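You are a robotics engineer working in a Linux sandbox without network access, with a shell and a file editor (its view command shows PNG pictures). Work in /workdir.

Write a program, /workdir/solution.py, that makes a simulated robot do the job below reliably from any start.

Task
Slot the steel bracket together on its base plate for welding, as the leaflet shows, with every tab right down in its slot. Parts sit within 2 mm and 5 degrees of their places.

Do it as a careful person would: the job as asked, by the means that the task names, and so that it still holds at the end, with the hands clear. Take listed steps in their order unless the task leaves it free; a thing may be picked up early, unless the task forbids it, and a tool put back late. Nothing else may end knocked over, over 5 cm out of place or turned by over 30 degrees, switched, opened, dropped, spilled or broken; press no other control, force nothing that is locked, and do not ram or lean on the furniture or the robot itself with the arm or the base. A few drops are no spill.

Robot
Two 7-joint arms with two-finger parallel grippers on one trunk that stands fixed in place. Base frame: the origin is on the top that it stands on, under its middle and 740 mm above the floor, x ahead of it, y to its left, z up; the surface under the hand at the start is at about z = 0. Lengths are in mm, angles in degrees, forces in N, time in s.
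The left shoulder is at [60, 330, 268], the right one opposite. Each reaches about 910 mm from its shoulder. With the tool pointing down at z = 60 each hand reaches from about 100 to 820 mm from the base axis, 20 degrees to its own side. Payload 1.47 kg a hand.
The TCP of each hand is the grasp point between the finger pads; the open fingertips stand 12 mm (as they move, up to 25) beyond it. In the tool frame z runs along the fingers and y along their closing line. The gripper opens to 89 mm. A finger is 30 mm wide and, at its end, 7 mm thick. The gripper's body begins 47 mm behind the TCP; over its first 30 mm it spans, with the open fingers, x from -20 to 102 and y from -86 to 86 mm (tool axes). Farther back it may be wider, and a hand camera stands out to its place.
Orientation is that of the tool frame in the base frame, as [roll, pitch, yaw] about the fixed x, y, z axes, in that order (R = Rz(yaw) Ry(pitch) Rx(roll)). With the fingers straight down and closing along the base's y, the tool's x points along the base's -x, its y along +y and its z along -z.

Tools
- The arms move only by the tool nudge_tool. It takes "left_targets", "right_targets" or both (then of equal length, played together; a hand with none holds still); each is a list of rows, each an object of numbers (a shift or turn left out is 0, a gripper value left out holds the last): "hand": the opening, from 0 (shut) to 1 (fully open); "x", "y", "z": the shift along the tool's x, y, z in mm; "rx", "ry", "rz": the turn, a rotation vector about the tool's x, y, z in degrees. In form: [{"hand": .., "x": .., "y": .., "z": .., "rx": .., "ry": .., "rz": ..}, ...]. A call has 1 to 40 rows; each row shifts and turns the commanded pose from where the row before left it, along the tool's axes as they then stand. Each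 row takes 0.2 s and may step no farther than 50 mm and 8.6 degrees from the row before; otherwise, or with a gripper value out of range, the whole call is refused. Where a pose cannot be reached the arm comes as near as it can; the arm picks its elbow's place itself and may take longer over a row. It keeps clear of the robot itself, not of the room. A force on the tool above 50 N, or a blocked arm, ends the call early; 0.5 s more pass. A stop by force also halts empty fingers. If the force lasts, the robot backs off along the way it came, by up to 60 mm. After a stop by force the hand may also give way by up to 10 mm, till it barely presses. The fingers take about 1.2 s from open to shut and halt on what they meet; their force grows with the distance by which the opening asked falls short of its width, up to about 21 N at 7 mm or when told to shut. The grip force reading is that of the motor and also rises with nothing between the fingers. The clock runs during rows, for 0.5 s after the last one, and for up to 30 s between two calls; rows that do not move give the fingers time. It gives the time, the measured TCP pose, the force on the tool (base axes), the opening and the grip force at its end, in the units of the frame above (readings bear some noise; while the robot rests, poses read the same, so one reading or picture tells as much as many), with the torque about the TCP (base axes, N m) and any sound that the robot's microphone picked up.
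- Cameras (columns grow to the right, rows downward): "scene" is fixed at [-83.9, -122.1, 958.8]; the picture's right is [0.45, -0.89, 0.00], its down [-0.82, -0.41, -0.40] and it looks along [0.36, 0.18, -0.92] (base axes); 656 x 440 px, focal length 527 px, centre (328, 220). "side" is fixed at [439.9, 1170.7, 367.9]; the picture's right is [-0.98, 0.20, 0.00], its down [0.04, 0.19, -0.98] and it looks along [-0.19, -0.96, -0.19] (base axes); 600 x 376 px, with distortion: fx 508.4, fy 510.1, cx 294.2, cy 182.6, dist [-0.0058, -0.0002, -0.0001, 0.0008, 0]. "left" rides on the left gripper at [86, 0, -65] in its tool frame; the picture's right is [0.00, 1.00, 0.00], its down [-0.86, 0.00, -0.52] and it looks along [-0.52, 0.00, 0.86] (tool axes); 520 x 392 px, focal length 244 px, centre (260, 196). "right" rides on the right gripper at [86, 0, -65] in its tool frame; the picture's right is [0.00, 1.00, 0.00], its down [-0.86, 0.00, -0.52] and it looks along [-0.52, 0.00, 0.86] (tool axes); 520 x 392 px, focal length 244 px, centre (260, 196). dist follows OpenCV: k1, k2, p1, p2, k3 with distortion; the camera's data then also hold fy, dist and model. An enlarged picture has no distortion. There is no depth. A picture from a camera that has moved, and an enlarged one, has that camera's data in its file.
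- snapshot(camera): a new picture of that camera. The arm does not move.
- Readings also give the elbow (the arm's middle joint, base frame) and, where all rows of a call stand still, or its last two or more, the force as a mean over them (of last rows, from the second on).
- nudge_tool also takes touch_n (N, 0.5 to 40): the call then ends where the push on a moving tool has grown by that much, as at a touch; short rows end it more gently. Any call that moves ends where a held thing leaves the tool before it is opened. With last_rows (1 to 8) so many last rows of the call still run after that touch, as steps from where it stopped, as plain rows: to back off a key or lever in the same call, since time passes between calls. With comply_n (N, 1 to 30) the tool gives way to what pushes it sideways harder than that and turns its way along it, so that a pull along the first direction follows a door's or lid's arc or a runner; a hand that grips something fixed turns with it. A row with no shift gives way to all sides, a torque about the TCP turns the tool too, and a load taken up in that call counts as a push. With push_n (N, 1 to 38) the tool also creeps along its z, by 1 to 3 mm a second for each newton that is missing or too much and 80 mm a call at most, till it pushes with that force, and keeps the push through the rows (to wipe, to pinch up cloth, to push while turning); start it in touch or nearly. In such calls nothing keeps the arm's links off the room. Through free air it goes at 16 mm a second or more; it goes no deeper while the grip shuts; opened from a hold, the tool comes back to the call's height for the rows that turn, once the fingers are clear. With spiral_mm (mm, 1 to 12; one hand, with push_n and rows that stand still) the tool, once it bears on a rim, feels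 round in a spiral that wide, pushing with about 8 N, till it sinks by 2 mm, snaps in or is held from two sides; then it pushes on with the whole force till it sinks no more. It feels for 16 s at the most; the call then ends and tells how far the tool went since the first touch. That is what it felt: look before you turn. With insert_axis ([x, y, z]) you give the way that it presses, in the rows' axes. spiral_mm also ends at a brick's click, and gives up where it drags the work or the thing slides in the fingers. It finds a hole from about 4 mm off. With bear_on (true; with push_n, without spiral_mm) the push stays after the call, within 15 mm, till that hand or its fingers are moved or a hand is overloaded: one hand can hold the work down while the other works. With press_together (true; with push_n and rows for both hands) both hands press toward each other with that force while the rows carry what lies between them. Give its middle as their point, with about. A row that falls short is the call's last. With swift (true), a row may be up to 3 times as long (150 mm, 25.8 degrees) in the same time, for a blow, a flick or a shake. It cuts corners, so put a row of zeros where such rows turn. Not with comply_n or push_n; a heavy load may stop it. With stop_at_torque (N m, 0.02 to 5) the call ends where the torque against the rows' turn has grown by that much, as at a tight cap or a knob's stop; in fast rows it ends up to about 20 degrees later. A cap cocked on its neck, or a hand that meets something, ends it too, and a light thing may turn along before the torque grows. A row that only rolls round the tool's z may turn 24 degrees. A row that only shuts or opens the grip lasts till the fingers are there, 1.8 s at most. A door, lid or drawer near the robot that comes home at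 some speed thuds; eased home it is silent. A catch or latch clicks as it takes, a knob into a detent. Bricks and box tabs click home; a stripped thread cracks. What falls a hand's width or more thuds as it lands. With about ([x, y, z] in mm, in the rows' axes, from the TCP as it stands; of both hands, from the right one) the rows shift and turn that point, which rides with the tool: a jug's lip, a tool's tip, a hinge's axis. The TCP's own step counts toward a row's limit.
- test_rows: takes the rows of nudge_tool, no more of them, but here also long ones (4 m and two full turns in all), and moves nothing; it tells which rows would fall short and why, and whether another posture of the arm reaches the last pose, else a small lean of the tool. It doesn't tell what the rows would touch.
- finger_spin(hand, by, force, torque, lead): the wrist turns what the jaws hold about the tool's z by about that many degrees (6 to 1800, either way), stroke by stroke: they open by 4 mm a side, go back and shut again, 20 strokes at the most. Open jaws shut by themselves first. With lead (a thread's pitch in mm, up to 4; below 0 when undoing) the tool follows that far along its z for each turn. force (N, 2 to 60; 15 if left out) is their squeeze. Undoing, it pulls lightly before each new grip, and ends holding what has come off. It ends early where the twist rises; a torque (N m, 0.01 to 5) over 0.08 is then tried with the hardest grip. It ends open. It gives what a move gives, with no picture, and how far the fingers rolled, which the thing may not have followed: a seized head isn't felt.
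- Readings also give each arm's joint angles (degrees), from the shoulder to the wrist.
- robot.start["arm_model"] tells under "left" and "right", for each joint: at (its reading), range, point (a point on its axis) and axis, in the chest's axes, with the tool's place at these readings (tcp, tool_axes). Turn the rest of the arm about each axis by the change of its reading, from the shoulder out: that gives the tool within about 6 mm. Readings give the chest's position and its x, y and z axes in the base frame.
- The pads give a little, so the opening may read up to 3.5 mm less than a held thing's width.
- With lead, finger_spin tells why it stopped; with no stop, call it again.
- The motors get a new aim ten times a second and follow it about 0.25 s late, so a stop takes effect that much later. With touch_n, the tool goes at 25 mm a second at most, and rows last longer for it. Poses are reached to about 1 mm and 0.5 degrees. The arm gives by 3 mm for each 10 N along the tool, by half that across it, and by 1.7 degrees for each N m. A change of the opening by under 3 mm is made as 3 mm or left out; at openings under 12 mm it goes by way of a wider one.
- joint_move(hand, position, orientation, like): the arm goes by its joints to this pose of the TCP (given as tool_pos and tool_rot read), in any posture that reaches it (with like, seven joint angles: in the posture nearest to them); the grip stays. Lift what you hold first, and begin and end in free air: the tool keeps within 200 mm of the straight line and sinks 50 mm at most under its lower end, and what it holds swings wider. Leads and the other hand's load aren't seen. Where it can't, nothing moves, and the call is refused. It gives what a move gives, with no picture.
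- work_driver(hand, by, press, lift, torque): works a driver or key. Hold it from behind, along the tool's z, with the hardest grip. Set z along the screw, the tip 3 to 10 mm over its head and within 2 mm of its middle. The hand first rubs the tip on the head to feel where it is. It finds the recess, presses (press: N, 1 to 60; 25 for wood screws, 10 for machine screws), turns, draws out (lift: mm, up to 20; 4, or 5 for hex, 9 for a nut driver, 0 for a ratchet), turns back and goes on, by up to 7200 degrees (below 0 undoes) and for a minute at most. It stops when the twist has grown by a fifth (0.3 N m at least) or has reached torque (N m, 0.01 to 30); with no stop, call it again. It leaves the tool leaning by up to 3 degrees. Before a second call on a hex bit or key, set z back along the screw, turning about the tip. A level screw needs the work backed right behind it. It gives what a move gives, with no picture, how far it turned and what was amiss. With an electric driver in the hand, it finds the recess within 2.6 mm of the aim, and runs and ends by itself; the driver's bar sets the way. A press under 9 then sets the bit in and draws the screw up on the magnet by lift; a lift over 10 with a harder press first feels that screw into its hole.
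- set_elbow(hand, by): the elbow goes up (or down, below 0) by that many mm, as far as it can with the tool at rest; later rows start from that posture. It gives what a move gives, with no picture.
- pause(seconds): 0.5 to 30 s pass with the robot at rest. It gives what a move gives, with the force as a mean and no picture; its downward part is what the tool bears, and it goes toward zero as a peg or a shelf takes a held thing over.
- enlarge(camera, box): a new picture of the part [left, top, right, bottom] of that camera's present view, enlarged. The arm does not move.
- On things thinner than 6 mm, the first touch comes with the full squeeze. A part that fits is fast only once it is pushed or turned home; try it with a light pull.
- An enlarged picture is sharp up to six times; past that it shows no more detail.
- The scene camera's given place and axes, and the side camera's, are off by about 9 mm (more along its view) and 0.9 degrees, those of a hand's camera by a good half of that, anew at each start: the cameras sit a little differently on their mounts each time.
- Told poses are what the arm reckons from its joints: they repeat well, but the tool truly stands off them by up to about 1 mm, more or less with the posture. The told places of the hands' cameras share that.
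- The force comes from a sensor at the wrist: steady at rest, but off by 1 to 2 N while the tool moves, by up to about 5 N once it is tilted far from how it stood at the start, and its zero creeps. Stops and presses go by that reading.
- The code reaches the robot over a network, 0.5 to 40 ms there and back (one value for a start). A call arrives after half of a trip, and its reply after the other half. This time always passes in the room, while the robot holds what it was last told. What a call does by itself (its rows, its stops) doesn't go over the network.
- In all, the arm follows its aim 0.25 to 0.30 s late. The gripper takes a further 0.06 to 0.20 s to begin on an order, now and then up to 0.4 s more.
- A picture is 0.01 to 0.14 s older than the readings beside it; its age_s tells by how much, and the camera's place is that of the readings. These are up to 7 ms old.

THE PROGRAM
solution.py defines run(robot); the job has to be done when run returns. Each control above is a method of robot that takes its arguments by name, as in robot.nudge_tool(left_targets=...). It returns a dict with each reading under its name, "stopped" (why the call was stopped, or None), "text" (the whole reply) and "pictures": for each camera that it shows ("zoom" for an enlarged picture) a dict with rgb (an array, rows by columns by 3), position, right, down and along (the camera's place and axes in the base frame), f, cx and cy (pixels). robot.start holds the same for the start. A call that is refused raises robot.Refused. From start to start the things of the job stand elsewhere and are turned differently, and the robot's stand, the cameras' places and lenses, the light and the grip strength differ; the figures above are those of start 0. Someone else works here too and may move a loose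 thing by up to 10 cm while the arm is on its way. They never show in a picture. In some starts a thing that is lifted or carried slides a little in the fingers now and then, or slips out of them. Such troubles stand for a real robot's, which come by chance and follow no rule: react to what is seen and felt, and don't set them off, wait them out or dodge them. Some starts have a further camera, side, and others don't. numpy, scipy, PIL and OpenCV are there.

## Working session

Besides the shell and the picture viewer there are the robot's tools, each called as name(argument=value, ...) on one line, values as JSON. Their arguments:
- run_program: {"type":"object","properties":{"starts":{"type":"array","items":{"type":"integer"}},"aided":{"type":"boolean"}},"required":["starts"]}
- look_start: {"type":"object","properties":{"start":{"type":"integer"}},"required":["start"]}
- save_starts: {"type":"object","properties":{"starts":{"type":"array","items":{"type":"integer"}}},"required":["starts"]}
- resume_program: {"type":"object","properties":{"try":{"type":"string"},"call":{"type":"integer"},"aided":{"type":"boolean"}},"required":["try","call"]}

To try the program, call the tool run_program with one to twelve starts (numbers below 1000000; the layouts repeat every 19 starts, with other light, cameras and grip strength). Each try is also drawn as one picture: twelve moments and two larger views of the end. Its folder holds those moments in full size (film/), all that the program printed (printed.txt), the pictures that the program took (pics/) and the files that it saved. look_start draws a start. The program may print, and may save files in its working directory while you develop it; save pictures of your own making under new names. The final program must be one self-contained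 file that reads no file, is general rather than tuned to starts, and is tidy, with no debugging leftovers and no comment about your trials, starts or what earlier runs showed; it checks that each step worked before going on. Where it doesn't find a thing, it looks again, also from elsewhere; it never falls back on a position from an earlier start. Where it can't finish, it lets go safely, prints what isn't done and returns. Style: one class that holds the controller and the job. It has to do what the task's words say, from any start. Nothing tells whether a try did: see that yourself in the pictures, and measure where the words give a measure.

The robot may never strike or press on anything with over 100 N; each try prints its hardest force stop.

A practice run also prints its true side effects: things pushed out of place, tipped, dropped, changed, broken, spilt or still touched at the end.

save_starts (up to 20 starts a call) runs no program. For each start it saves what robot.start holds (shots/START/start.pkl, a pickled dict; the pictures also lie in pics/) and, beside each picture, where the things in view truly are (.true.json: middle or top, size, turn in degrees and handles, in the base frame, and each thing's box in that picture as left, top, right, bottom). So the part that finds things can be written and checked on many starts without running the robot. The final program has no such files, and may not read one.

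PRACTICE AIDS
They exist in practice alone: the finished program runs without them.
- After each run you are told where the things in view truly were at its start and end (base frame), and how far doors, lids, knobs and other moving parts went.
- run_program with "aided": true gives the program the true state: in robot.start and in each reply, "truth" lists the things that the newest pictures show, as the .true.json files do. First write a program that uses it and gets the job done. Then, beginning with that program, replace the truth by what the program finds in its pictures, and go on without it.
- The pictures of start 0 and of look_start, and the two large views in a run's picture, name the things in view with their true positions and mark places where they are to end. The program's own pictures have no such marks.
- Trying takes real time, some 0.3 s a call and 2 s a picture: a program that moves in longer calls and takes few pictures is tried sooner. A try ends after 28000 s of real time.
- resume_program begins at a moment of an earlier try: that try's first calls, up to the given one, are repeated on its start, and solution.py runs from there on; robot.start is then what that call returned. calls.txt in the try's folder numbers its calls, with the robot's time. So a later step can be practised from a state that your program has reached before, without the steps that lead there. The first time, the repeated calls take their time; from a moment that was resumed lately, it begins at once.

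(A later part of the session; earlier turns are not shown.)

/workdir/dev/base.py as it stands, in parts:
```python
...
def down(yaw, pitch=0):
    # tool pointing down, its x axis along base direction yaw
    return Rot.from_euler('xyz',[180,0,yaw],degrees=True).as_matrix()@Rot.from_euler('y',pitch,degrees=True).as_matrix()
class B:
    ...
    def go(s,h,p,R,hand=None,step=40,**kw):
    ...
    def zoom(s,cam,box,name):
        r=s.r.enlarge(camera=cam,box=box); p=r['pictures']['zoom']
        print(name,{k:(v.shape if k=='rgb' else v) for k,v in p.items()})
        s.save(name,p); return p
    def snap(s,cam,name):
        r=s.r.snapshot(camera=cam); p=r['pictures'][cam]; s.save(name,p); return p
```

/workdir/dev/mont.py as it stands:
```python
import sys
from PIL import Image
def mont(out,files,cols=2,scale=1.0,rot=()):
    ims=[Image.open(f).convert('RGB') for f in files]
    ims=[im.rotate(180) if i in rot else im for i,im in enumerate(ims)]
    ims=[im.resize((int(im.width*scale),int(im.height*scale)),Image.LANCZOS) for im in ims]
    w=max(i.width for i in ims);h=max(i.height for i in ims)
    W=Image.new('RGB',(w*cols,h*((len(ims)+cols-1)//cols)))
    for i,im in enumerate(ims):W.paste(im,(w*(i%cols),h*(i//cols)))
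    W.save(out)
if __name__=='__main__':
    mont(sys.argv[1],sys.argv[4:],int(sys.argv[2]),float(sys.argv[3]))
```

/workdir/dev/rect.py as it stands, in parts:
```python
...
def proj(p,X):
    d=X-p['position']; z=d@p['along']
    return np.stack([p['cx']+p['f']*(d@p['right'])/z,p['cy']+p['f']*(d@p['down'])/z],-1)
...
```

```bash
cd /workdir; cat > dev/vis.py <<'EOF'
import cv2
import numpy as np
from scipy.ndimage import gaussian_filter1d
from scipy.optimize import least_squares
from scipy.spatial.transform import Rotation

# ---------------------------------------------------------------- rigid poses (4 x 4, mm and degrees)


def pose(place=(0, 0, 0), turn=None):
    T = np.eye(4)
    T[:3, 3] = place
    if turn is not None:
        T[:3, :3] = turn
    return T


def level(x=0.0, y=0.0, z=0.0, yaw=0.0):
    return pose((x, y, z), Rotation.from_euler("z", yaw, degrees=True).as_matrix())


def twist(v):
    return pose(v[:3], Rotation.from_rotvec(np.array(v[3:], float), degrees=True).as_matrix())


def untwist(T):
    return np.r_[T[:3, 3], Rotation.from_matrix(T[:3, :3]).as_rotvec(degrees=True)]


def inv(T):
    return pose(-T[:3, :3].T @ T[:3, 3], T[:3, :3].T)


def apply(T, points):
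    return np.asarray(points, float) @ T[:3, :3].T + T[:3, 3]


def yaw_of(T):
    return float(np.degrees(np.arctan2(T[1, 0], T[0, 0])))


def wrap(angle, period=360.0):
    return (angle + period / 2) % period - period / 2


# ---------------------------------------------------------------- shapes of the parts


def box(x, y, width, height):
    return [(x + a * width / 2, y + b * height / 2) for a, b in ((-1, -1), (1, -1), (1, 1), (-1, 1))]


def circle(x, y, diameter, sides=36):
    turns = np.arange(sides) * 2 * np.pi / sides
    return list(zip(x + diameter / 2 * np.cos(turns), y + diameter / 2 * np.sin(turns)))


def mirrored(half):
    return half + [(-u, v) for u, v in reversed(half)]


def tab(middle, width, length=8.5, chamfer=1.5):
    a, b = middle - width / 2, middle + width / 2
    return [(a, 0), (a, chamfer - length), (a + chamfer, -length),
            (b - chamfer, -length), (b, chamfer - length), (b, 0)]


class Prism:
    """An outline with holes, drawn out between two levels: along z, or along y when upright."""

    CELL = 0.25

    def __init__(self, loops, low, high, upright=False, spacing=2.0):
        self.order = [0, 2, 1] if upright else [0, 1, 2]
        loops = [np.array(loop, float) for loop in loops]
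        self.low = np.r_[loops[0].min(0), low]
        self.high = np.r_[loops[0].max(0), high]
        size = np.ceil((self.high - self.low)[:2] / self.CELL).astype(int) + 1
        self.solid = np.zeros(size[::-1], np.uint8)
        cv2.fillPoly(self.solid, [np.round((p - self.low[:2]) / self.CELL * 16).astype(np.int32) for p in loops],
                     1, shift=4)
        self.solid = cv2.erode(self.solid, np.ones((3, 3), np.uint8), borderValue=0) > 0
        rows = []
        for k, loop in enumerate(loops):
            if (cv2.contourArea(loop.astype(np.float32), True) > 0) != (k == 0):
                loop = loop[::-1]
            rows += self._loop_edges(loop, low, high, spacing)
        rows = np.array(rows)
        self.points, self.tangents, self.face_a, self.face_b = (rows[:, i:i + 3][:, self.order] for i in (0, 3, 6, 9))
        self.sharp = rows[:, 12] > 0

    @staticmethod
    def _loop_edges(loop, low, high, spacing):
        """Points along the edges, each with its direction, its two faces' normals and whether it is a crease."""
        sides = np.roll(loop, -1, 0) - loop
        lengths = np.linalg.norm(sides, axis=1)
        sides = sides / lengths[:, None]
        normals = np.c_[sides[:, 1], -sides[:, 0]]

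        def spread(length):
            count = max(1, int(length / spacing))
            return (np.arange(count) + 0.5) / count * length

        rows = []
        for i, corner in enumerate(loop):
            for w, up in ((low, -1), (high, 1)):
                rows += [[*(corner + s * sides[i]), w, *sides[i], 0, *normals[i], 0, 0, 0, up, 1]
                         for s in spread(lengths[i])]
            crease = normals[i] @ normals[i - 1] < 0.94
            rows += [[*corner, low + s, 0, 0, 1, *normals[i], 0, *normals[i - 1], 0, crease]
                     for s in spread(high - low)]
        return rows

    def hides(self, points, eye):
        """Which of the points the prism hides from the eye (both in the frame of its body)."""
        start = points[:, self.order]
        ray = eye[self.order] - start
        ray[np.abs(ray) < 1e-9] = 1e-9
        a, b = (self.low + 0.15 - start) / ray, (self.high - 0.15 - start) / ray
        enter = np.maximum(np.minimum(a, b).max(1), 0)
        leave = np.minimum(np.maximum(a, b).min(1), 1)
        hidden = enter < leave
        steps = enter[hidden, None] + (leave - enter)[hidden, None] * np.linspace(0, 1, 40)
        inside = start[hidden, None, :2] + steps[..., None] * ray[hidden, None, :2]
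        cells = np.round((inside - self.low[:2]) / self.CELL).astype(int)
        hidden[hidden] = self.solid[cells[..., 1], cells[..., 0]].any(1)
        return hidden


class Body:
    """A rigid thing made of prisms. Edges under its floor level are not looked for."""

    def __init__(self, name, prisms, floor=-np.inf):
        self.name, self.prisms, self.floor = name, prisms, floor
        for field in ("points", "tangents", "face_a", "face_b", "sharp"):
            setattr(self, field, np.concatenate([getattr(p, field) for p in prisms]))

    def hides(self, T, points, eye):
        back = inv(T)
        return np.any([p.hides(apply(back, points), apply(back, eye)) for p in self.prisms], 0)

    def visible(self, T, eye, others=(), above=-np.inf):
        """Indices of the edge points that show from the eye."""
        sight = apply(inv(T), eye) - self.points
        a, b = (sight * self.face_a).sum(1) > 0, (sight * self.face_b).sum(1) > 0
        points = apply(T, self.points)
        keep = np.flatnonzero(np.where(self.sharp, a | b, a ^ b) & (self.points[:, 2] > self.floor)
                              & (points[:, 2] > above))
        for body, place in [(self, T), *others]:
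            keep = keep[~body.hides(place, points[keep], eye)]
        return keep


SLOT = 6.6
BASE = Body("base plate", [Prism(
    [box(0, 0, 190, 130)]
    + [box(a * 48, 0, 20.6, SLOT) for a in (-1, 1)]
    + [hole for a in (-1, 1) for b in (-1, 1)
       for hole in (box(a * 25, b * 32, SLOT, 20.6), box(a * 74, b * 19, SLOT, 14.6), circle(a * 58, b * 49, 11, 18))],
    -10, 0)], floor=-0.1)
WEB = Body("long web", [Prism([mirrored(
    tab(48, 20) + [(70, 0), (70, 30), (40, 60), (29.9, 60), (28.4, 58.5), (28.4, 29.5), (21.6, 29.5), (21.6, 58.5),
                   (20.1, 60)])], -3, 3, upright=True, spacing=1.5)])
RIB = Body("cross rib", [Prism([mirrored(
    [(3.4, 30.5), (3.4, 1.5), (4.9, 0)] + tab(32, 20)
    + [(50, 0), (50, 12), (27, 60), (10, 60), (10, 66), (8.5, 67.5)])], -3, 3, upright=True, spacing=1.5)])
END = Body("end plate", [Prism([mirrored(tab(19, 14) + [(32, 0), (32, 28), (24, 36)])], -3, 3, upright=True,
                               spacing=1.0)])
TOP = Body("top plate", [Prism(
    [box(0, 0, 92, 56), box(-25, 0, 6.8, 20.8), box(25, 0, 6.8, 20.8), circle(0, 0, 18.6)], 0, 8, spacing=1.5)], floor=0.1)
BOSS = Body("round boss", [Prism([circle(0, 0, 32, 72), circle(0, 0, 12)], 0, 22),
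                           Prism([circle(0, 0, 18), circle(0, 0, 12)], -7, 0)], floor=0.1)

# ---------------------------------------------------------------- pictures


class View:
    """A picture and the pose of the camera that took it."""

    def __init__(self, picture, correction=None):
        turn = np.column_stack([picture[k] for k in ("right", "down", "along")])
        self.told = pose(picture["position"], Rotation.from_matrix(turn).as_matrix())
        self.camera = self.told if correction is None else self.told @ correction
        self.f = picture["f"]
        self.centre = np.array([picture["cx"], picture["cy"]]) - 0.5
        self.rgb = np.asarray(picture["rgb"], np.float32)

    @property
    def eye(self):
        return self.camera[:3, 3]

    def project(self, points):
        seen = apply(inv(self.camera), points)
        return self.centre + self.f * seen[..., :2] / np.maximum(seen[..., 2:], 1.0)

    def within(self, pixels, margin=2):
        return ((pixels >= margin) & (pixels <= np.array(self.rgb.shape[1::-1]) - 1 - margin)).all(-1)

    def outline(self, body, T, others=(), above=-np.inf):
        """The body's edge points in the picture: indices, pixels and the unit normals across the edges."""
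        keep = body.visible(T, self.eye, others, above)
        pixels = self.project(apply(T, body.points[keep]))
        along = self.project(apply(T, body.points[keep] + 0.1 * body.tangents[keep])) - pixels
        length = np.linalg.norm(along, axis=1)
        good = self.within(pixels, 4) & (length > 0.3 * np.median(np.r_[length, 1e-6]))
        return keep[good], pixels[good], along[good, ::-1] * (1, -1) / length[good, None]

    def edges_across(self, pixels, normals, reach):
        """Offsets and strengths of the clearest colour steps along each normal."""
        offsets = np.arange(-np.ceil(reach) - 3, np.ceil(reach) + 3.1, 0.5)
        strip = pixels[:, None] + offsets[:, None] * normals[:, None]
        tangents = normals[:, None, ::-1] * (1, -1)
        profile = np.mean([cv2.remap(self.rgb, (strip + s * tangents).astype(np.float32), None, cv2.INTER_LINEAR,
                                     borderMode=cv2.BORDER_REPLICATE) for s in (-2, -1, 0, 1, 2)], 0)
        slope = np.linalg.norm(gaussian_filter1d(profile, 1.6, axis=1, order=1, mode="nearest"), axis=2) * 2
        before, here, after = slope[:, :-2], slope[:, 1:-1], slope[:, 2:]
        noise = max(np.percentile(slope, 35), 0.4)
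        peak = (here > before) & (here >= after) & (here > 3 * noise) & (np.abs(offsets[1:-1]) <= reach)
        place = offsets[1:-1] + 0.25 * (before - after) / np.minimum(before - 2 * here + after, -1e-6)
        strength = np.where(peak, here, 0)
        strength /= strength + 0.35 * strength.max(1, keepdims=True) + 4 * noise
        best = np.argsort(-strength, 1)[:, :4]
        return np.take_along_axis(place, best, 1), np.take_along_axis(strength, best, 1)


def fit(views, body, guess, slack, reach, others=(), above=-np.inf):
    """Moves the body's model onto the edges in the views.

    slack is how far the guess may be off along and about the body's axes, reach how far (mm) an edge is
    looked for. Gives the pose and the share of the model's edge points that lie on an edge.
    """
    slack = np.array(slack, float)
    shift, share = np.zeros(6), 0.0
    for span in (reach, reach / 2, reach / 4, 0, 0):
        T, found = guess @ twist(shift), []
        for view in views:
            keep, pixels, normals = view.outline(body, T, others, above)
            if len(keep):
                scale = view.f / np.linalg.norm(T[:3, 3] - view.eye)
                width = max(span * scale, 2.5)
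                found.append((view, body.points[keep], pixels, normals, width,
                              *view.edges_across(pixels, normals, width)))
        if sum(len(item[1]) for item in found) < 15:
            return guess, 0.0
        widths = np.concatenate([np.full(len(item[1]), item[4]) for item in found])
        places, strengths = (np.concatenate([item[k] for item in found]) for k in (5, 6))

        def moved(v):
            return np.concatenate([((view.project(apply(guess @ twist(v), points)) - pixels) * normals).sum(1)
                                   for view, points, pixels, normals, *_ in found])

        now = moved(shift)
        slope = np.column_stack([(moved(shift + 0.01 * e) - now) / 0.01 for e in np.eye(6)])
        step = np.zeros(6)
        for narrow in np.repeat([0.6, 0.45, 0.33, 0.25], 3):
            sigma = (widths * narrow)[:, None]
            miss = places - (slope @ step)[:, None]
            pull = strengths * np.exp(-0.5 * (miss / sigma) ** 2)
            pull /= pull.sum(1, keepdims=True) + 0.15
            weight = pull.sum(1) / (4 * sigma[:, 0] ** 2)
            normal = slope.T @ (slope * weight[:, None]) + np.diag(slack ** -2)
            step += np.linalg.solve(normal, slope.T @ ((pull * miss).sum(1) / (4 * sigma[:, 0] ** 2))
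                                    - (shift + step) / slack ** 2)
        shift += step
        share = float(((np.abs(miss) < 1.0) & (strengths > 0.3)).any(1).mean())
    return guess @ twist(shift), share
EOF
cat > dev/draw.py <<'EOF'
import numpy as np, cv2
def draw(view,items,s=2,gain=1.0):
    im=cv2.resize(np.clip(view.rgb*gain,0,255).astype(np.uint8),None,fx=s,fy=s,interpolation=cv2.INTER_CUBIC)
    cols=[(255,0,0),(0,255,0),(255,255,0),(255,0,255),(0,255,255),(255,128,0)]
    for k,it in enumerate(items):
        body,T=it[:2]; others=it[2] if len(it)>2 else (); above=it[3] if len(it)>3 else -np.inf
        _,px,_=view.outline(body,T,others,above)
        for u,v in px:
            cv2.circle(im,(int(((u+.5)*s-.5)*16),int(((v+.5)*s-.5)*16)),10,cols[k%6],-1,cv2.LINE_AA,4)
    return im[:,:,::-1].copy()
EOF
cat > dev/t1.py <<'EOF'
import sys,pickle,time; sys.path.insert(0,'/workdir/dev')
from vis import *; from draw import *
np.set_printoptions(precision=2,suppress=True,linewidth=150)
B0=level(199,29,10,83); obs=[]
for i in range(6):
  for n in ('base','basez'):
    v=View(pickle.load(open(f'/workdir/runs/003_start0/{n}{i}.pkl','rb')))
    t=time.time()
    T,q=fit([v],BASE,B0,[8,8,8,2,2,3],8)
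    print(n,i,untwist(inv(B0)@T),q,time.time()-t)
    if n=='basez': obs.append((v.told,inv(v.told)@T)); cv2.imwrite(f'/workdir/pics/f{i}.png',draw(v,[(BASE,T)]))
def res(x):
    M=twist(x[:6]);B=level(x[6],x[7],10+x[9],x[8])
    return np.concatenate([untwist(inv(B)@t@M@c)/[.5,.5,.5,.1,.1,.05] for t,c in obs]+[x[:6]/[4,4,4,.5,.5,.5],[x[9]/.5]])
r=least_squares(res,[0,0,0,0,0,0,199,29,83,0]);print(r.x);print((r.fun[:36].reshape(6,6)*[.5,.5,.5,.1,.1,.05]))
EOF
python3 dev/t1.py
```

```text
base 0 [-3.87 -2.14  2.18 -0.29 -0.18  0.14] 0.9554140127388535 0.03156018257141113
basez 0 [-3.79 -1.88  2.24 -0.18 -0.13  0.13] 0.9570063694267515 0.03640127182006836
base 1 [-3.8   0.94  2.8  -0.2   0.01  0.13] 1.0 0.031217575073242188
basez 1 [-3.91  0.82  2.72 -0.19  0.02  0.12] 1.0 0.0401761531829834
base 2 [ 0.27 -2.84  1.93  0.05 -0.14  0.07] 0.9920382165605095 0.03535318374633789
basez 2 [ 0.21 -2.51  2.14  0.11 -0.11  0.05] 1.0 0.036179542541503906
base 3 [-2.05 -3.22  3.08 -0.07 -0.02  0.09] 0.9984076433121019 0.03036952018737793
basez 3 [-1.72 -3.13  2.83 -0.03 -0.08  0.1 ] 0.9884393063583815 0.031040668487548828
base 4 [-2.87  2.4   2.99 -0.14  0.14  0.09] 0.9822580645161291 0.030231475830078125
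basez 4 [-2.8   2.35  2.98 -0.17  0.17  0.1 ] 1.0 0.034796953201293945
base 5 [-4.41  0.61  2.83 -0.38  0.12  0.05] 0.9665605095541401 0.030039072036743164
basez 5 [-4.33  0.71  2.83 -0.36  0.07  0.08] 0.972318339100346 0.033215999603271484
[  3.14  -0.77   2.97   0.18  -0.13   0.26 198.88  27.77  82.82  -0.4 ]
[[ 0.11 -0.43 -0.32  0.01  0.    0.05]
 [ 0.06  0.5  -0.1  -0.01 -0.    0.01]
 [ 0.05  0.22 -0.42 -0.02  0.07 -0.03]
 [-0.15 -0.34  0.01 -0.02  0.1  -0.01]
 [ 0.13  0.21  0.16 -0.05  0.03 -0.01]
 [-0.21 -0.15  0.27 -0.13  0.04 -0.  ]]
```

```bash
cd /workdir; python3 dev/mont.py pics/a.png 2 0.75 pics/f0.png pics/f4.png; cat > dev/t2.py <<'EOF'
import sys,pickle,time; sys.path.insert(0,'/workdir/dev')
from vis import *; from draw import *
np.set_printoptions(precision=2,suppress=True,linewidth=150)
B0=level(199,29,10,83)
for i in (0,2,5):
    v=View(pickle.load(open(f'/workdir/runs/003_start0/basez{i}.pkl','rb')))
    T,q=fit([v],BASE,B0,[8,8,8,2,2,3],8)
    k,px,n=v.outline(BASE,T)
    pl,st=v.edges_across(px,n,2.5)
    j=np.argmin(np.abs(pl)+100*(st<.3),1); d=pl[np.arange(len(j)),j]
    P=BASE.points[k]; fa=BASE.face_a[k]
    dn=((v.project(apply(T,P+fa*0.1))-px)*n).sum(1)/0.1
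    mm=d/dn
    grp={}
    for p,f,m in zip(P,fa,mm):
        if abs(p[0])>94 or abs(p[1])>64: g='outer'
        elif abs(p[1])>43: g='hole'
        elif abs(p[1])<4: g='web'
        elif abs(p[0])<30: g='rib'
        else: g='end'
        if g!='hole': g+=' x' if abs(f[0])>.5 else ' y'
        grp.setdefault(g,[]).append(m)
    print(i,{g:round(float(np.median(m)),2) for g,m in grp.items()})
EOF
python3 dev/t2.py
```

```text
0 {'outer y': -0.04, 'outer x': 0.05, 'web y': 0.34, 'web x': 0.05, 'rib y': -0.03, 'rib x': 0.08, 'end y': 0.01, 'end x': 0.08, 'hole': 0.14}
2 {'outer y': 0.02, 'outer x': -0.01, 'web y': 0.23, 'web x': -0.0, 'rib y': 0.02, 'rib x': 0.15, 'end y': 0.02, 'end x': 0.1, 'hole': 0.12}
5 {'outer y': 0.01, 'outer x': 0.0, 'web y': 0.3, 'web x': 0.02, 'rib y': 0.03, 'rib x': 0.11, 'end y': 0.03, 'end x': 0.11, 'hole': 0.16}
```

View /workdir/pics/a.png

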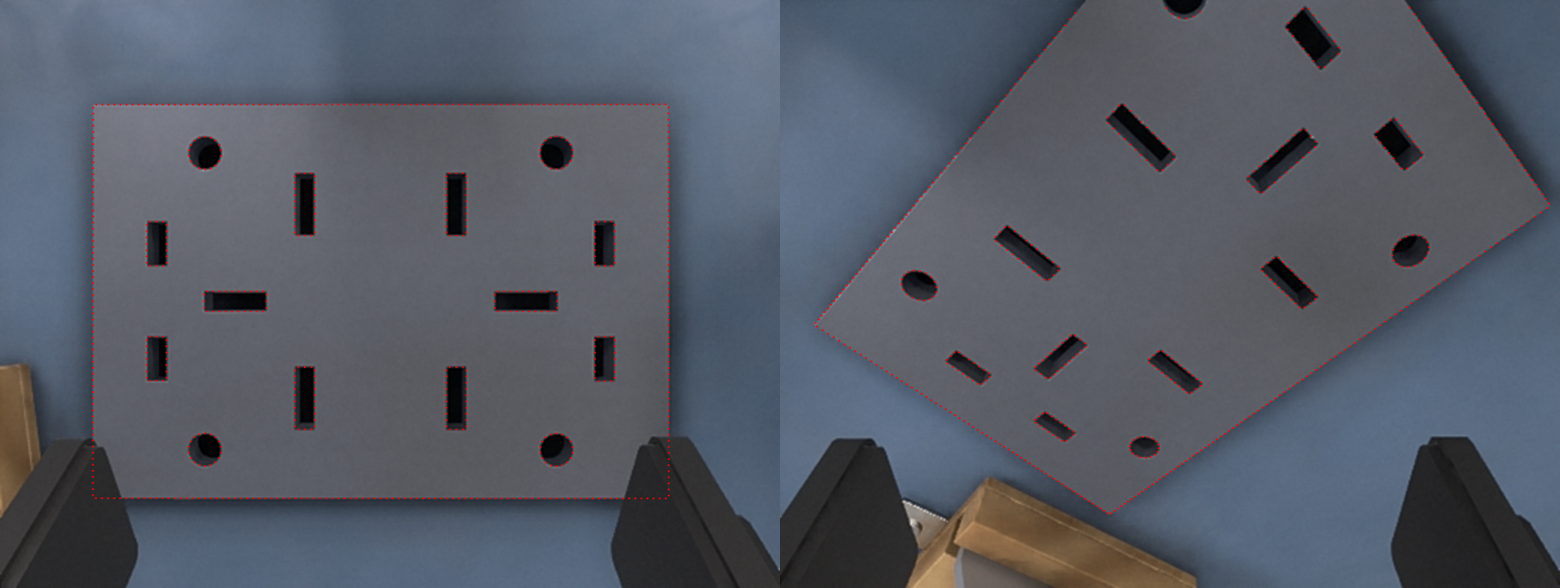

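```bash
cd /workdir; cat > dev/e4.py <<'EOF'
def run(robot):
    np.set_printoptions(precision=2,suppress=True,linewidth=150)
    b=B(robot)
    M=twist([3.14,-0.77,2.97,0.18,-0.13,0.26])
    B0=level(198.88,27.77,9.6,82.82)
    # slot close-ups
    b.go('left',[300,100,250],down(173))
    R=down(173,31); c=apply(B0,[48,0,0]); cam=c+[0,0,135]
    b.go('left',cam-R@np.array([86,0,-65.]),R)
    b.zoom('left',[217,164,303,228],'slotw')
    v=View(b.zoom('left',[100,75,420,316],'slotall'),M)
    T,q=fit([v],BASE,B0,[3,3,3,1,1,1],4)
    for n,pt in (('slotr',[25,32,0]),('slote',[74,19,0])):
        u=v.project(apply(T,pt)); u=(u-v.centre)*243.5/v.f+[260,196]
        b.zoom('left',[int(u[0]-43),int(u[1]-32),int(u[0]+43),int(u[1]+32)],n)
    b.go('left',[260,215,200],down(180),hand=0.35)
    b.go('left',[260,215,75],down(180),hand=0.35,step=20)
    b.go('left',[260,215,75],down(180),hand=0)
    b.go('left',[260,215,170],down(180),step=20)
    R=down(-97.18)
    b.go('left',[198.9,27.8,170],R)
    b.go('left',[198.9,27.8,85],R,step=20)
    b.snap('left','hover'); 
    b.zoom('left',[130,60,390,256],'hoverz')
    def look(tag):
        r=robot.enlarge(camera='left',box=[100,30,420,271]); v=View(r['pictures']['zoom'],M)
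        T,q=fit([v],BASE,B0,[3,3,3,1,1,1],3)
        tool=pose(r['left_tool_pos'],Rot.from_euler('xyz',r['left_tool_rot'],degrees=True).as_matrix())
        print(tag,'base',untwist(inv(B0)@T),round(q,2),'toolerr',untwist(inv(pose(*b.cmd['left']))@tool),'cam in tool',(inv(tool)@v.told)[:3,3])
    look('0')
    for d in ([0,.2,0],[0,.2,0],[0,.2,0],[0,.2,0],[0,-.2,0],[0,-.2,0],[0,-.4,0],[.3,0,0],[.3,0,0],[-.6,0,0],[0,0,1],[0,0,1],[0,0,2],[0,0,-4],[0,0,0],[0,0,0]):
        p,R=b.cmd['left']; b.go('left',p+R@np.array(d,float),R); look(d)
    for a in (.2,.2,-.4,1,-1):
        p,R=b.cmd['left']; b.go('left',p,R@Rot.from_euler('z',a,degrees=True).as_matrix()); look(a)
    b.last=robot.pause(seconds=2); look('pause')
    p,R=b.cmd['left']
    r=b.go('left',p+[0,0,-17],R,step=1,touch_n=4); print(r['text']); look('ins')
    b.snap('left','ins')
EOF
cat dev/vis.py dev/base.py dev/e4.py > solution.py
```

```text
(no output)
```

run_program(starts=[0], aided=true)

```text
start 0: the program crashed; ended at 14 s after 15 calls; force stops 0; side effects: sb spine is still touched; picture: runs/005_start0/film.png
truly, at the start (base frame, mm): slotted base plate middle [199.0, 29.0, 5.0], turned 83.0 degrees; long web middle [260.0, 215.0, 40.0], turned 0.0 degrees; cross rib middle [260.0, 265.0, 44.0], turned 0.0 degrees; end plate middle [260.0, 315.0, 29.0], turned 0.0 degrees; cross rib middle [260.0, -115.0, 44.0], turned 0.0 degrees; end plate middle [260.0, -165.0, 29.0], turned 0.0 degrees; top plate middle [300.0, -247.0, 16.0], turned -6.0 degrees; round boss middle [87.0, -220.0, 15.0], turned 50.0 degrees; leaflet middle [548.0, 167.0, 133.0], turned -88.0 degrees; parts bin middle [600.0, -420.0, 35.0], turned -87.0 degrees; arc screen middle [780.0, 50.0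, 194.0], turned 0.0 degrees
truly, at the end (base frame, mm): slotted base plate middle [199.0, 29.0, 5.0], turned 83.0 degrees; long web middle [199.0, 28.0, 51.0], turned 83.0 degrees; cross rib middle [260.0, 265.0, 44.0], turned 0.0 degrees; end plate middle [260.0, 315.0, 29.0], turned 0.0 degrees; cross rib middle [260.0, -115.0, 44.0], turned 0.0 degrees; end plate middle [260.0, -165.0, 29.0], turned 0.0 degrees; top plate middle [300.0, -247.0, 16.0], turned -6.0 degrees; round boss middle [87.0, -220.0, 15.0], turned 50.0 degrees; leaflet middle [548.0, 167.0, 133.0], turned -88.0 degrees; parts bin middle [600.0, -420.0, 35.0], turned -87.0 degrees; arc screen middle [780.0, 50.0, 194.0], turned 0.0 degrees
got [299.3, 100.2, 250.3] [-179.9, 0.1, 173.1] [-0.1, -0.3, 0.0] 88.7 None []
left -> [244.8  70.5  44.6] got [244.7, 70.7, 44.4] [179.9, -31.1, 172.9] [0.9, -1.0, 0.1] 88.7 None []
slotw {'position': array([204.5,  74.3, 143.3]), 'right': array([ 0.12,  0.99, -0.  ]), 'down': array([ 0.99, -0.12,  0.  ]), 'along': array([ 0., -0., -1.]), 'f': 1472.3, 'cx': 260.0, 'cy': 196.0, 'age_s': 0.133, 'rgb': (392, 520, 3)}
slotall {'position': array([204.6,  74.3, 143.3]), 'right': array([ 0.12,  0.99, -0.  ]), 'down': array([ 0.99, -0.12,  0.  ]), 'along': array([ 0., -0., -1.]), 'f': 395.7, 'cx': 260.0, 'cy': 196.8, 'age_s': 0.106, 'rgb': (392, 520, 3)}
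slotr {'position': array([204.5,  74.3, 143.3]), 'right': array([ 0.12,  0.99, -0.  ]), 'down': array([ 0.99, -0.12,  0.  ]), 'along': array([ 0., -0., -1.]), 'f': 1472.3, 'cx': 550.2, 'cy': 540.7, 'age_s': 0.133, 'rgb': (392, 520, 3)}
slote {'position': array([204.5,  74.4, 143.3]), 'right': array([ 0.12,  0.99, -0.  ]), 'down': array([ 0.99, -0.12,  0.  ]), 'along': array([ 0., -0., -1.]), 'f': 1472.3, 'cx': 0.0, 'cy': 395.5, 'age_s': 0.129, 'rgb': (392, 520, 3)}
left -> [260. 215. 200.] got [259.9, 215.3, 199.7] [-179.7, -0.1, -180.0] [0.1, -0.2, -0.1] 30.8 None []
left -> [260. 215.  75.] got [260.0, 215.0, 74.7] [-179.9, -0.3, 180.0] [-0.3, 0.1, -0.1] 30.8 None []
left -> [260. 215.  75.] got [259.7, 215.2, 75.1] [-179.9, -0.3, 180.0] [0.5, -0.5, -0.2] 5.9 None []
left -> [260. 215. 170.] got [259.9, 215.6, 170.4] [-179.9, -0.3, 180.0] [0.1, -0.2, -3.6] 5.9 None []
left -> [198.9  27.8 170. ] got [198.6, 27.6, 170.3] [-179.9, -0.3, -97.2] [0.1, -0.1, -3.0] 5.9 None []
left -> [198.9  27.8  85. ] got [198.5, 28.0, 85.5] [179.9, 0.0, -97.2] [0.0, 0.1, -3.7] 5.9 None []
hoverz {'position': array([187.7, -58.8, 148.8]), 'right': array([-0.99,  0.13,  0.  ]), 'down': array([0.11, 0.85, 0.52]), 'along': array([ 0.06,  0.51, -0.86]), 'f': 487.0, 'cx': 260.0, 'cy': 272.0, 'age_s': 0.12, 'rgb': (392, 520, 3)}
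Traceback (most recent call last):
  File "solution.py", line 334, in run
    look('0')
    ~~~~^^^^^
  File "solution.py", line 332, in look
    tool=pose(r['left_tool_pos'],Rot.from_euler('xyz',r['left_tool_rot'],degrees=True).as_matrix())
              ~^^^^^^^^^^^^^^^^^
KeyError: 'left_tool_pos'
```

```bash
cd /workdir; sed -i "s/tool=pose(r\['left_tool_pos'\],Rot.from_euler('xyz',r\['left_tool_rot'\]/tool=pose(b.last['left_tool_pos'],Rot.from_euler('xyz',b.last['left_tool_rot']/" dev/e4.py; sed -i "s/^        print(name,{k/        0 and print(name,{k/" dev/base.py; cat dev/vis.py dev/base.py dev/e4.py > solution.py
```

```text
(no output)
```

run_program(starts=[0])

```text
start 0: the program ran to its end; ended at 37 s after 62 calls; force stops 0; side effects: sb spine is still touched; picture: runs/006_start0/film.png
truly, at the start (base frame, mm): slotted base plate middle [199.0, 29.0, 5.0], turned 83.0 degrees; long web middle [260.0, 215.0, 40.0], turned 0.0 degrees; cross rib middle [260.0, 265.0, 44.0], turned 0.0 degrees; end plate middle [260.0, 315.0, 29.0], turned 0.0 degrees; cross rib middle [260.0, -115.0, 44.0], turned 0.0 degrees; end plate middle [260.0, -165.0, 29.0], turned 0.0 degrees; top plate middle [300.0, -247.0, 16.0], turned -6.0 degrees; round boss middle [87.0, -220.0, 15.0], turned 50.0 degrees; leaflet middle [548.0, 167.0, 133.0], turned -88.0 degrees; parts bin middle [600.0, -420.0, 35.0], turned -87.0 degrees; arc screen middle [780.0, 50.0, 194.0], turned 0.0 degrees
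truly, at the end (base frame, mm): slotted base plate middle [199.0, 29.0, 5.0], turned 83.0 degrees; long web middle [199.0, 28.0, 43.0], turned 83.0 degrees; cross rib middle [260.0, 265.0, 44.0], turned 0.0 degrees; end plate middle [260.0, 315.0, 29.0], turned 0.0 degrees; cross rib middle [260.0, -115.0, 44.0], turned 0.0 degrees; end plate middle [260.0, -165.0, 29.0], turned 0.0 degrees; top plate middle [300.0, -247.0, 16.0], turned -6.0 degrees; round boss middle [87.0, -220.0, 15.0], turned 50.0 degrees; leaflet middle [548.0, 167.0, 133.0], turned -88.0 degrees; parts bin middle [600.0, -420.0, 35.0], turned -87.0 degrees; arc screen middle [780.0, 50.0, 194.0], turned 0.0 degrees
-0.36  0.03  0.05 -0.01] 0.94 toolerr [-0.07  0.21  0.   -0.1   0.   -0.18] cam in tool [ 87.47  -0.05 -63.3 ]
left -> [198.9  27.8  85. ] got [198.7, 27.9, 85.0] [179.9, 0.0, -97.7] [-0.2, 0.0, -3.6] 5.9 None []
0.2 base [-0.28 -0.42 -0.2  -0.07  0.04 -0.02] 0.93 toolerr [-0.07  0.21  0.   -0.1  -0.    0.12] cam in tool [ 87.54  -0.22 -63.4 ]
left -> [198.9  27.8  85. ] got [198.6, 28.0, 84.9] [179.9, 0.0, -97.2] [0.0, -0.1, -3.6] 5.9 None []
-0.4 base [-0.12 -0.52 -0.19  0.01  0.06  0.02] 0.94 toolerr [-0.16  0.32  0.1  -0.1  -0.    0.02] cam in tool [ 87.33  -0.34 -63.4 ]
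left -> [198.9  27.8  85. ] got [198.6, 28.1, 84.8] [179.9, 0.0, -98.2] [-0.1, -0.5, -3.4] 5.9 None []
1 base [-0.35 -0.23 -0.14  0.01  0.07  0.  ] 0.92 toolerr [-0.25  0.34  0.2  -0.1  -0.    0.02] cam in tool [ 87.58   0.02 -63.5 ]
left -> [198.9  27.8  85. ] got [198.6, 28.2, 84.8] [179.9, 0.0, -97.2] [-0.1, -0.2, -3.2] 5.9 None []
-1 base [-0.11 -0.32 -0.01 -0.07  0.06  0.01] 0.94 toolerr [-0.36  0.35  0.2  -0.1  -0.    0.02] cam in tool [ 87.36  -0.14 -63.5 ]
pause base [-0.18 -0.34 -0.04 -0.07  0.05  0.01] 0.94 toolerr [-0.36  0.35  0.2  -0.1  -0.    0.02] cam in tool [ 87.46  -0.15 -63.5 ]
left -> [198.9  27.8  68. ] got [198.7, 28.1, 77.7] [179.9, 0.0, -97.2] [0.0, -0.3, -3.8] 5.9 stopped in row 11 (left hand): the force on the tool changed by as much as was asked; the commanded pose now lies on the row's line, as far along as the tool got []
time: 36.5
left_tool_pos: [198.7, 28.1, 77.7]
left_tool_rot: [179.9, 0.0, -97.2]
left_contact_force: [0.0, -0.3, -3.8]
left_ft_torque: [0.04, 0.0, -0.01]
left_grip_width: 5.9
left_finger_force: 20.9
left_joint angles: [48.0, -10.3, 18.1, 156.0, 5.9, 34.1, -36.2]
left_elbow: [46.0, 322.1, 565.0]
right_tool_pos: [418.8, -196.3, 257.5]
right_tool_rot: [-180.0, 0.0, 180.0]
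right_contact_force: [0.0, 0.2, 0.1]
right_ft_torque: [-0.04, -0.01, 0.0]
right_grip_width: 88.7
right_finger_force: 0.2
right_joint angles: [80.5, -30.2, -50.7, 129.0, -24.0, 72.8, -138.5]
right_elbow: [80.1, -454.1, 538.1]
left joints allow a turn about the tool's z of: [140.0, -250.0]
chest position: [-0.0, 0.0, 267.9]
chest axes: [[1.0, 0.0, 0.0], [0.0, 1.0, 0.0], [0.0, 0.0, 1.0]]
stopped in row 11 (left hand): the force on the tool changed by as much as was asked; the commanded pose now lies on the row's line, as far along as the tool got
ins base [-0.14 -0.45 -0.33 -0.01  0.03  0.  ] 0.93 toolerr [-0.27  0.24 -9.7  -0.1  -0.    0.02] cam in tool [ 87.34  -0.24 -62.9 ]
```

```bash
cd /workdir/runs/006_start0; grep base printed.txt; python3 ../../dev/mont.py /workdir/pics/a.png 3 1 slotw.png slotr.png slote.png hover.png hoverz.png ins.png
```

```text
0 base [-0.02 -0.51 -0.2  -0.08  0.06  0.01] 0.92 toolerr [ 0.05  0.4  -0.3  -0.3   0.2   0.32] cam in tool [ 87.27  -0.44 -63.2 ]
[0, 0.2, 0] base [-0.27 -0.42 -0.09  0.16  0.11 -0.03] 0.94 toolerr [-0.36  0.15 -0.4  -0.1  -0.    0.02] cam in tool [ 87.43  -0.35 -63.3 ]
[0, 0.2, 0] base [-0.31 -0.49 -0.12 -0.04  0.02  0.02] 0.94 toolerr [-0.35  0.05 -0.3  -0.1  -0.    0.02] cam in tool [ 87.53  -0.36 -63.3 ]
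[0, 0.2, 0] base [-0.31 -0.49 -0.11 -0.06  0.02  0.02] 0.94 toolerr [-0.33 -0.05 -0.3  -0.1  -0.    0.02] cam in tool [ 87.52  -0.46 -63.3 ]
[0, 0.2, 0] base [-0.37 -0.48 -0.17 -0.03  0.03  0.  ] 0.93 toolerr [ 0.35  0.37 -0.2  -0.1  -0.    0.02] cam in tool [ 87.47  -0.05 -63.3 ]
[0, -0.2, 0] base [-0.32 -0.47 -0.17  0.01  0.03  0.01] 0.93 toolerr [ 0.25  0.58 -0.2  -0.1  -0.    0.02] cam in tool [ 87.46  -0.15 -63.3 ]
[0, -0.2, 0] base [-0.11 -0.46  0.05 -0.06  0.01  0.03] 0.94 toolerr [-0.68 -0.21 -0.1  -0.1  -0.    0.02] cam in tool [ 87.57  -0.07 -63.6 ]
[0, -0.4, 0] base [-0.17 -0.35  0.1  -0.08  0.02  0.01] 0.94 toolerr [-0.67  0.29 -0.1  -0.1  -0.    0.02] cam in tool [ 87.58   0.03 -63.6 ]
[0.3, 0, 0] base [-0.22 -0.46 -0.23 -0.04  0.04 -0.  ] 0.92 toolerr [-0.01 -0.14  0.1  -0.1  -0.    0.02] cam in tool [ 87.56  -0.17 -63.5 ]
[0.3, 0, 0] base [-0.2  -0.51 -0.18 -0.02  0.04  0.  ] 0.91 toolerr [-0.4  -0.02  0.1  -0.1  -0.    0.02] cam in tool [ 87.54  -0.26 -63.5 ]
[-0.6, 0, 0] base [-0.29 -0.43 -0.19 -0.01  0.05  0.  ] 0.91 toolerr [ 0.2  -0.02  0.1  -0.1  -0.    0.02] cam in tool [ 87.66  -0.18 -63.5 ]
[0, 0, 1] base [-0.28 -0.54 -0.05  0.04  0.03  0.  ] 0.93 toolerr [ 0.19 -0.12  0.1  -0.1  -0.    0.02] cam in tool [ 87.47  -0.05 -63.4 ]
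[0, 0, 1] base [ 0.02 -0.34 -0.41  0.06  0.01  0.  ] 0.93 toolerr [-0.07  0.21  0.2  -0.1  -0.    0.02] cam in tool [ 87.54  -0.26 -63.5 ]
[0, 0, 2] base [-0.22 -0.25  0.05 -0.05  0.04  0.01] 0.93 toolerr [-0.27  0.24 -0.5  -0.1  -0.    0.02] cam in tool [ 87.48   0.05 -63.5 ]
[0, 0, -4] base [ 0.35 -0.04 -0.85 -0.03  0.02 -0.03] 0.94 toolerr [ 0.1  -0.01 -0.3  -0.1  -0.    0.02] cam in tool [ 87.37  -0.04 -63.2 ]
[0, 0, 0] base [-0.18 -0.34 -0.33  0.02  0.05 -0.01] 0.94 toolerr [-0.07  0.21  0.   -0.1  -0.    0.02] cam in tool [ 87.47  -0.05 -63.3 ]
[0, 0, 0] base [-0.16 -0.33 -0.37  0.03  0.06 -0.01] 0.94 toolerr [-0.07  0.21  0.   -0.1  -0.    0.02] cam in tool [ 87.47  -0.05 -63.3 ]
0.2 base [-0.17 -0.32 -0.36  0.03  0.05 -0.01] 0.94 toolerr [-0.07  0.21  0.   -0.1   0.   -0.18] cam in tool [ 87.47  -0.05 -63.3 ]
0.2 base [-0.28 -0.42 -0.2  -0.07  0.04 -0.02] 0.93 toolerr [-0.07  0.21  0.   -0.1  -0.    0.12] cam in tool [ 87.54  -0.22 -63.4 ]
-0.4 base [-0.12 -0.52 -0.19  0.01  0.06  0.02] 0.94 toolerr [-0.16  0.32  0.1  -0.1  -0.    0.02] cam in tool [ 87.33  -0.34 -63.4 ]
1 base [-0.35 -0.23 -0.14  0.01  0.07  0.  ] 0.92 toolerr [-0.25  0.34  0.2  -0.1  -0.    0.02] cam in tool [ 87.58   0.02 -63.5 ]
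-1 base [-0.11 -0.32 -0.01 -0.07  0.06  0.01] 0.94 toolerr [-0.36  0.35  0.2  -0.1  -0.    0.02] cam in tool [ 87.36  -0.14 -63.5 ]
pause base [-0.18 -0.34 -0.04 -0.07  0.05  0.01] 0.94 toolerr [-0.36  0.35  0.2  -0.1  -0.    0.02] cam in tool [ 87.46  -0.15 -63.5 ]
ins base [-0.14 -0.45 -0.33 -0.01  0.03  0.  ] 0.93 toolerr [-0.27  0.24 -9.7  -0.1  -0.    0.02] cam in tool [ 87.34  -0.24 -62.9 ]
```

View /workdir/pics/a.png

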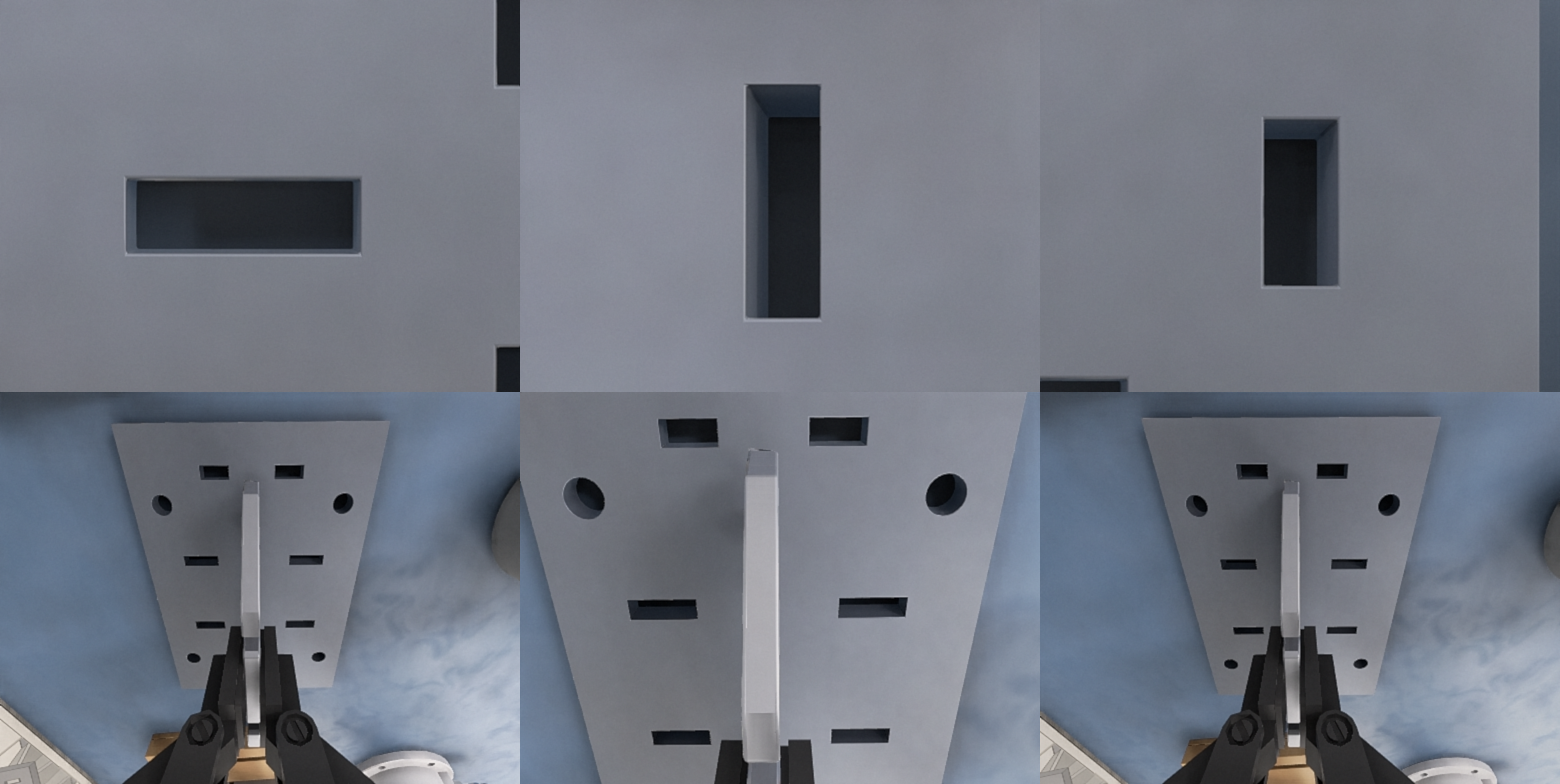

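```bash
cd /workdir; sed -i 's/^SLOT = 6.6/SLOT = 6.7/; s/20\.6/20.7/g; s/14\.6/14.7/' dev/vis.py; cat > dev/t3.py <<'EOF'
import sys,pickle,time; sys.path.insert(0,'/workdir/dev')
from vis import *; from draw import *
np.set_printoptions(precision=2,suppress=True,linewidth=150)
M=twist([3.14,-0.77,2.97,0.18,-0.13,0.26])
B0=level(198.88,27.77,9.6,82.82)
FING=Body('f',[Prism([box(0,s*9.6,32,13)],-16,25,spacing=10) for s in(-1,1)]+[Prism([box(0,0,30,90)],-80,-14,spacing=20)])
for n,z in (('hover',85.5),('hoverz',85.5),('ins',77.7)):
    v=View(pickle.load(open(f'/workdir/runs/006_start0/{n}.pkl','rb')),M)
    tool=pose([198.5,28,z],Rotation.from_euler('xyz',[180,0,-97.2],degrees=True).as_matrix())
    W0=level(198.5,27,z-60-1,82.8)
    T,q=fit([v],BASE,B0,[3,3,3,1,1,1],3,[(WEB,W0),(FING,tool)])
    W,q2=fit([v],WEB,W0,[3,1.5,3,.3,2,.3],3,[(FING,tool)])
    print(n,untwist(inv(T)@W),q,q2, untwist(inv(W0)@W))
    cv2.imwrite(f'/workdir/pics/f_{n}.png',draw(v,[(BASE,T,[(WEB,W),(FING,tool)]),(WEB,W,[(FING,tool)])]))
EOF
python3 dev/t3.py;  python3 dev/mont.py pics/a.png 2 0.75 pics/f_hover.png pics/f_hoverz.png
```

```text
hover [-1.34  0.35 14.08  0.13  0.59 -0.4 ] 0.9897750511247444 0.9823529411764705 [-0.22 -0.34 -1.03  0.12  0.58 -0.4 ]
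hoverz [-1.35  0.3  14.57  0.07  0.41 -0.25] 1.0 0.9150943396226415 [-0.09 -0.23 -0.82  0.04  0.43 -0.24]
ins [-0.38  0.35  6.25 -0.01  0.42 -0.16] 0.9937888198757764 0.9969604863221885 [ 0.18 -0.42 -1.11  0.05  0.49 -0.14]
```

View /workdir/pics/a.png

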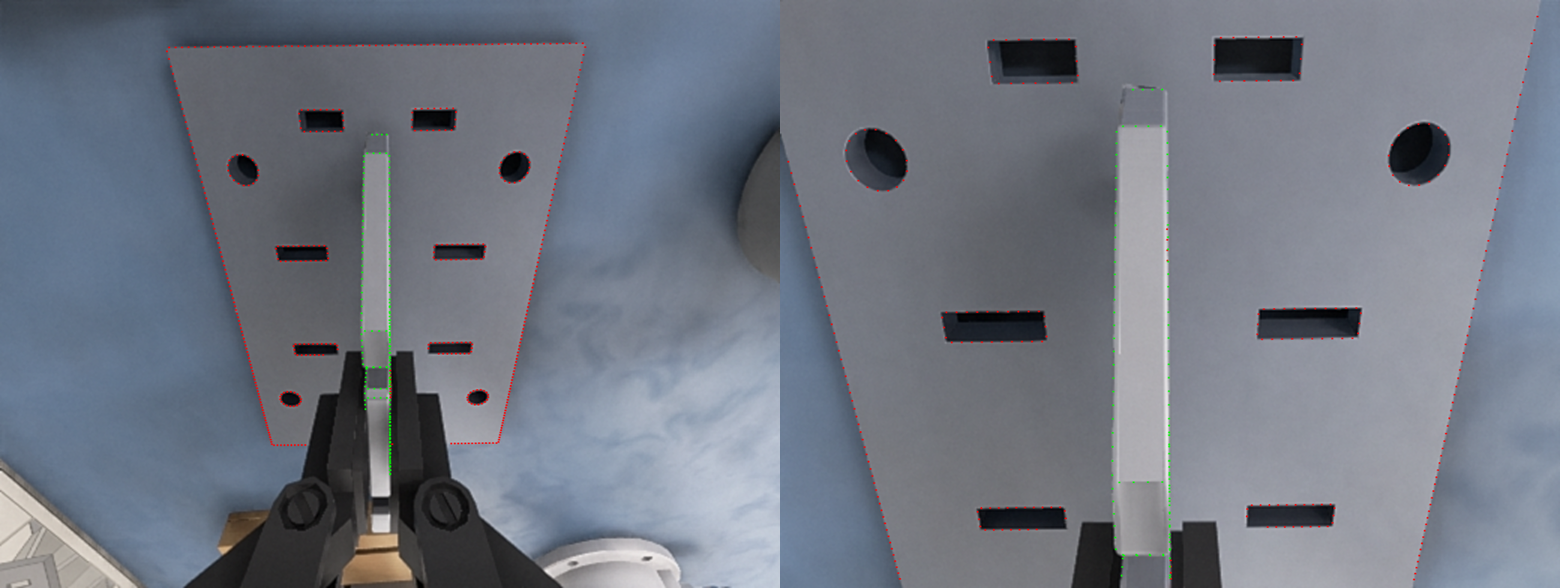

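```bash
cd /workdir; cat > dev/e5.py <<'EOF'
def run(robot):
    np.set_printoptions(precision=2,suppress=True,linewidth=150)
    b=B(robot)
    out=[]
    truth={}
    def note(r):
        for t in r.get('truth',[]): truth[(t['name'],tuple(t['centre']))]=t
    note(robot.start)
    for h,s in(('left',1),('right',-1)):
        p,R=b.cmd[h]
        b.go(h,[330,s*330,max(p[2],300)],down(180))
    for h,s in(('left',1),('right',-1)):
        for k,(cx,cy) in enumerate(((250,s*290),(250,s*110))):
            R=down(180,25); cam=np.array([cx,cy,330.])
            b.go(h,cam-R@np.array([86,0,-65.]),R)
            print(b.last[h+'_joint angles'])
            r=robot.snapshot(camera=h); note(r)
            out.append((h,r['pictures'][h],b.last[h+'_tool_pos'],b.last[h+'_tool_rot']))
        b.go(h,[330,s*330,300],down(180))
    pickle.dump((out,list(truth.values())),open('survey.pkl','wb'))
    for h,s in(('left',1),('right',-1)):
        for tgt in ([210,265*s,52],[100,-185*s,50],[200,0,60]):
            r=robot.test_rows(**{h+'_targets':b.rows(h,np.array(tgt,float),down(180),step=400,astep=90)})
            print({k:v for k,v in r.items()})
        r=robot.test_rows(**{h+'_targets':[dict(x=80,y=-s*280,z=200),dict(rz=s*80)]}); print(r)
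EOF
cat dev/vis.py dev/base.py dev/e5.py > solution.py
```

```text
(no output)
```

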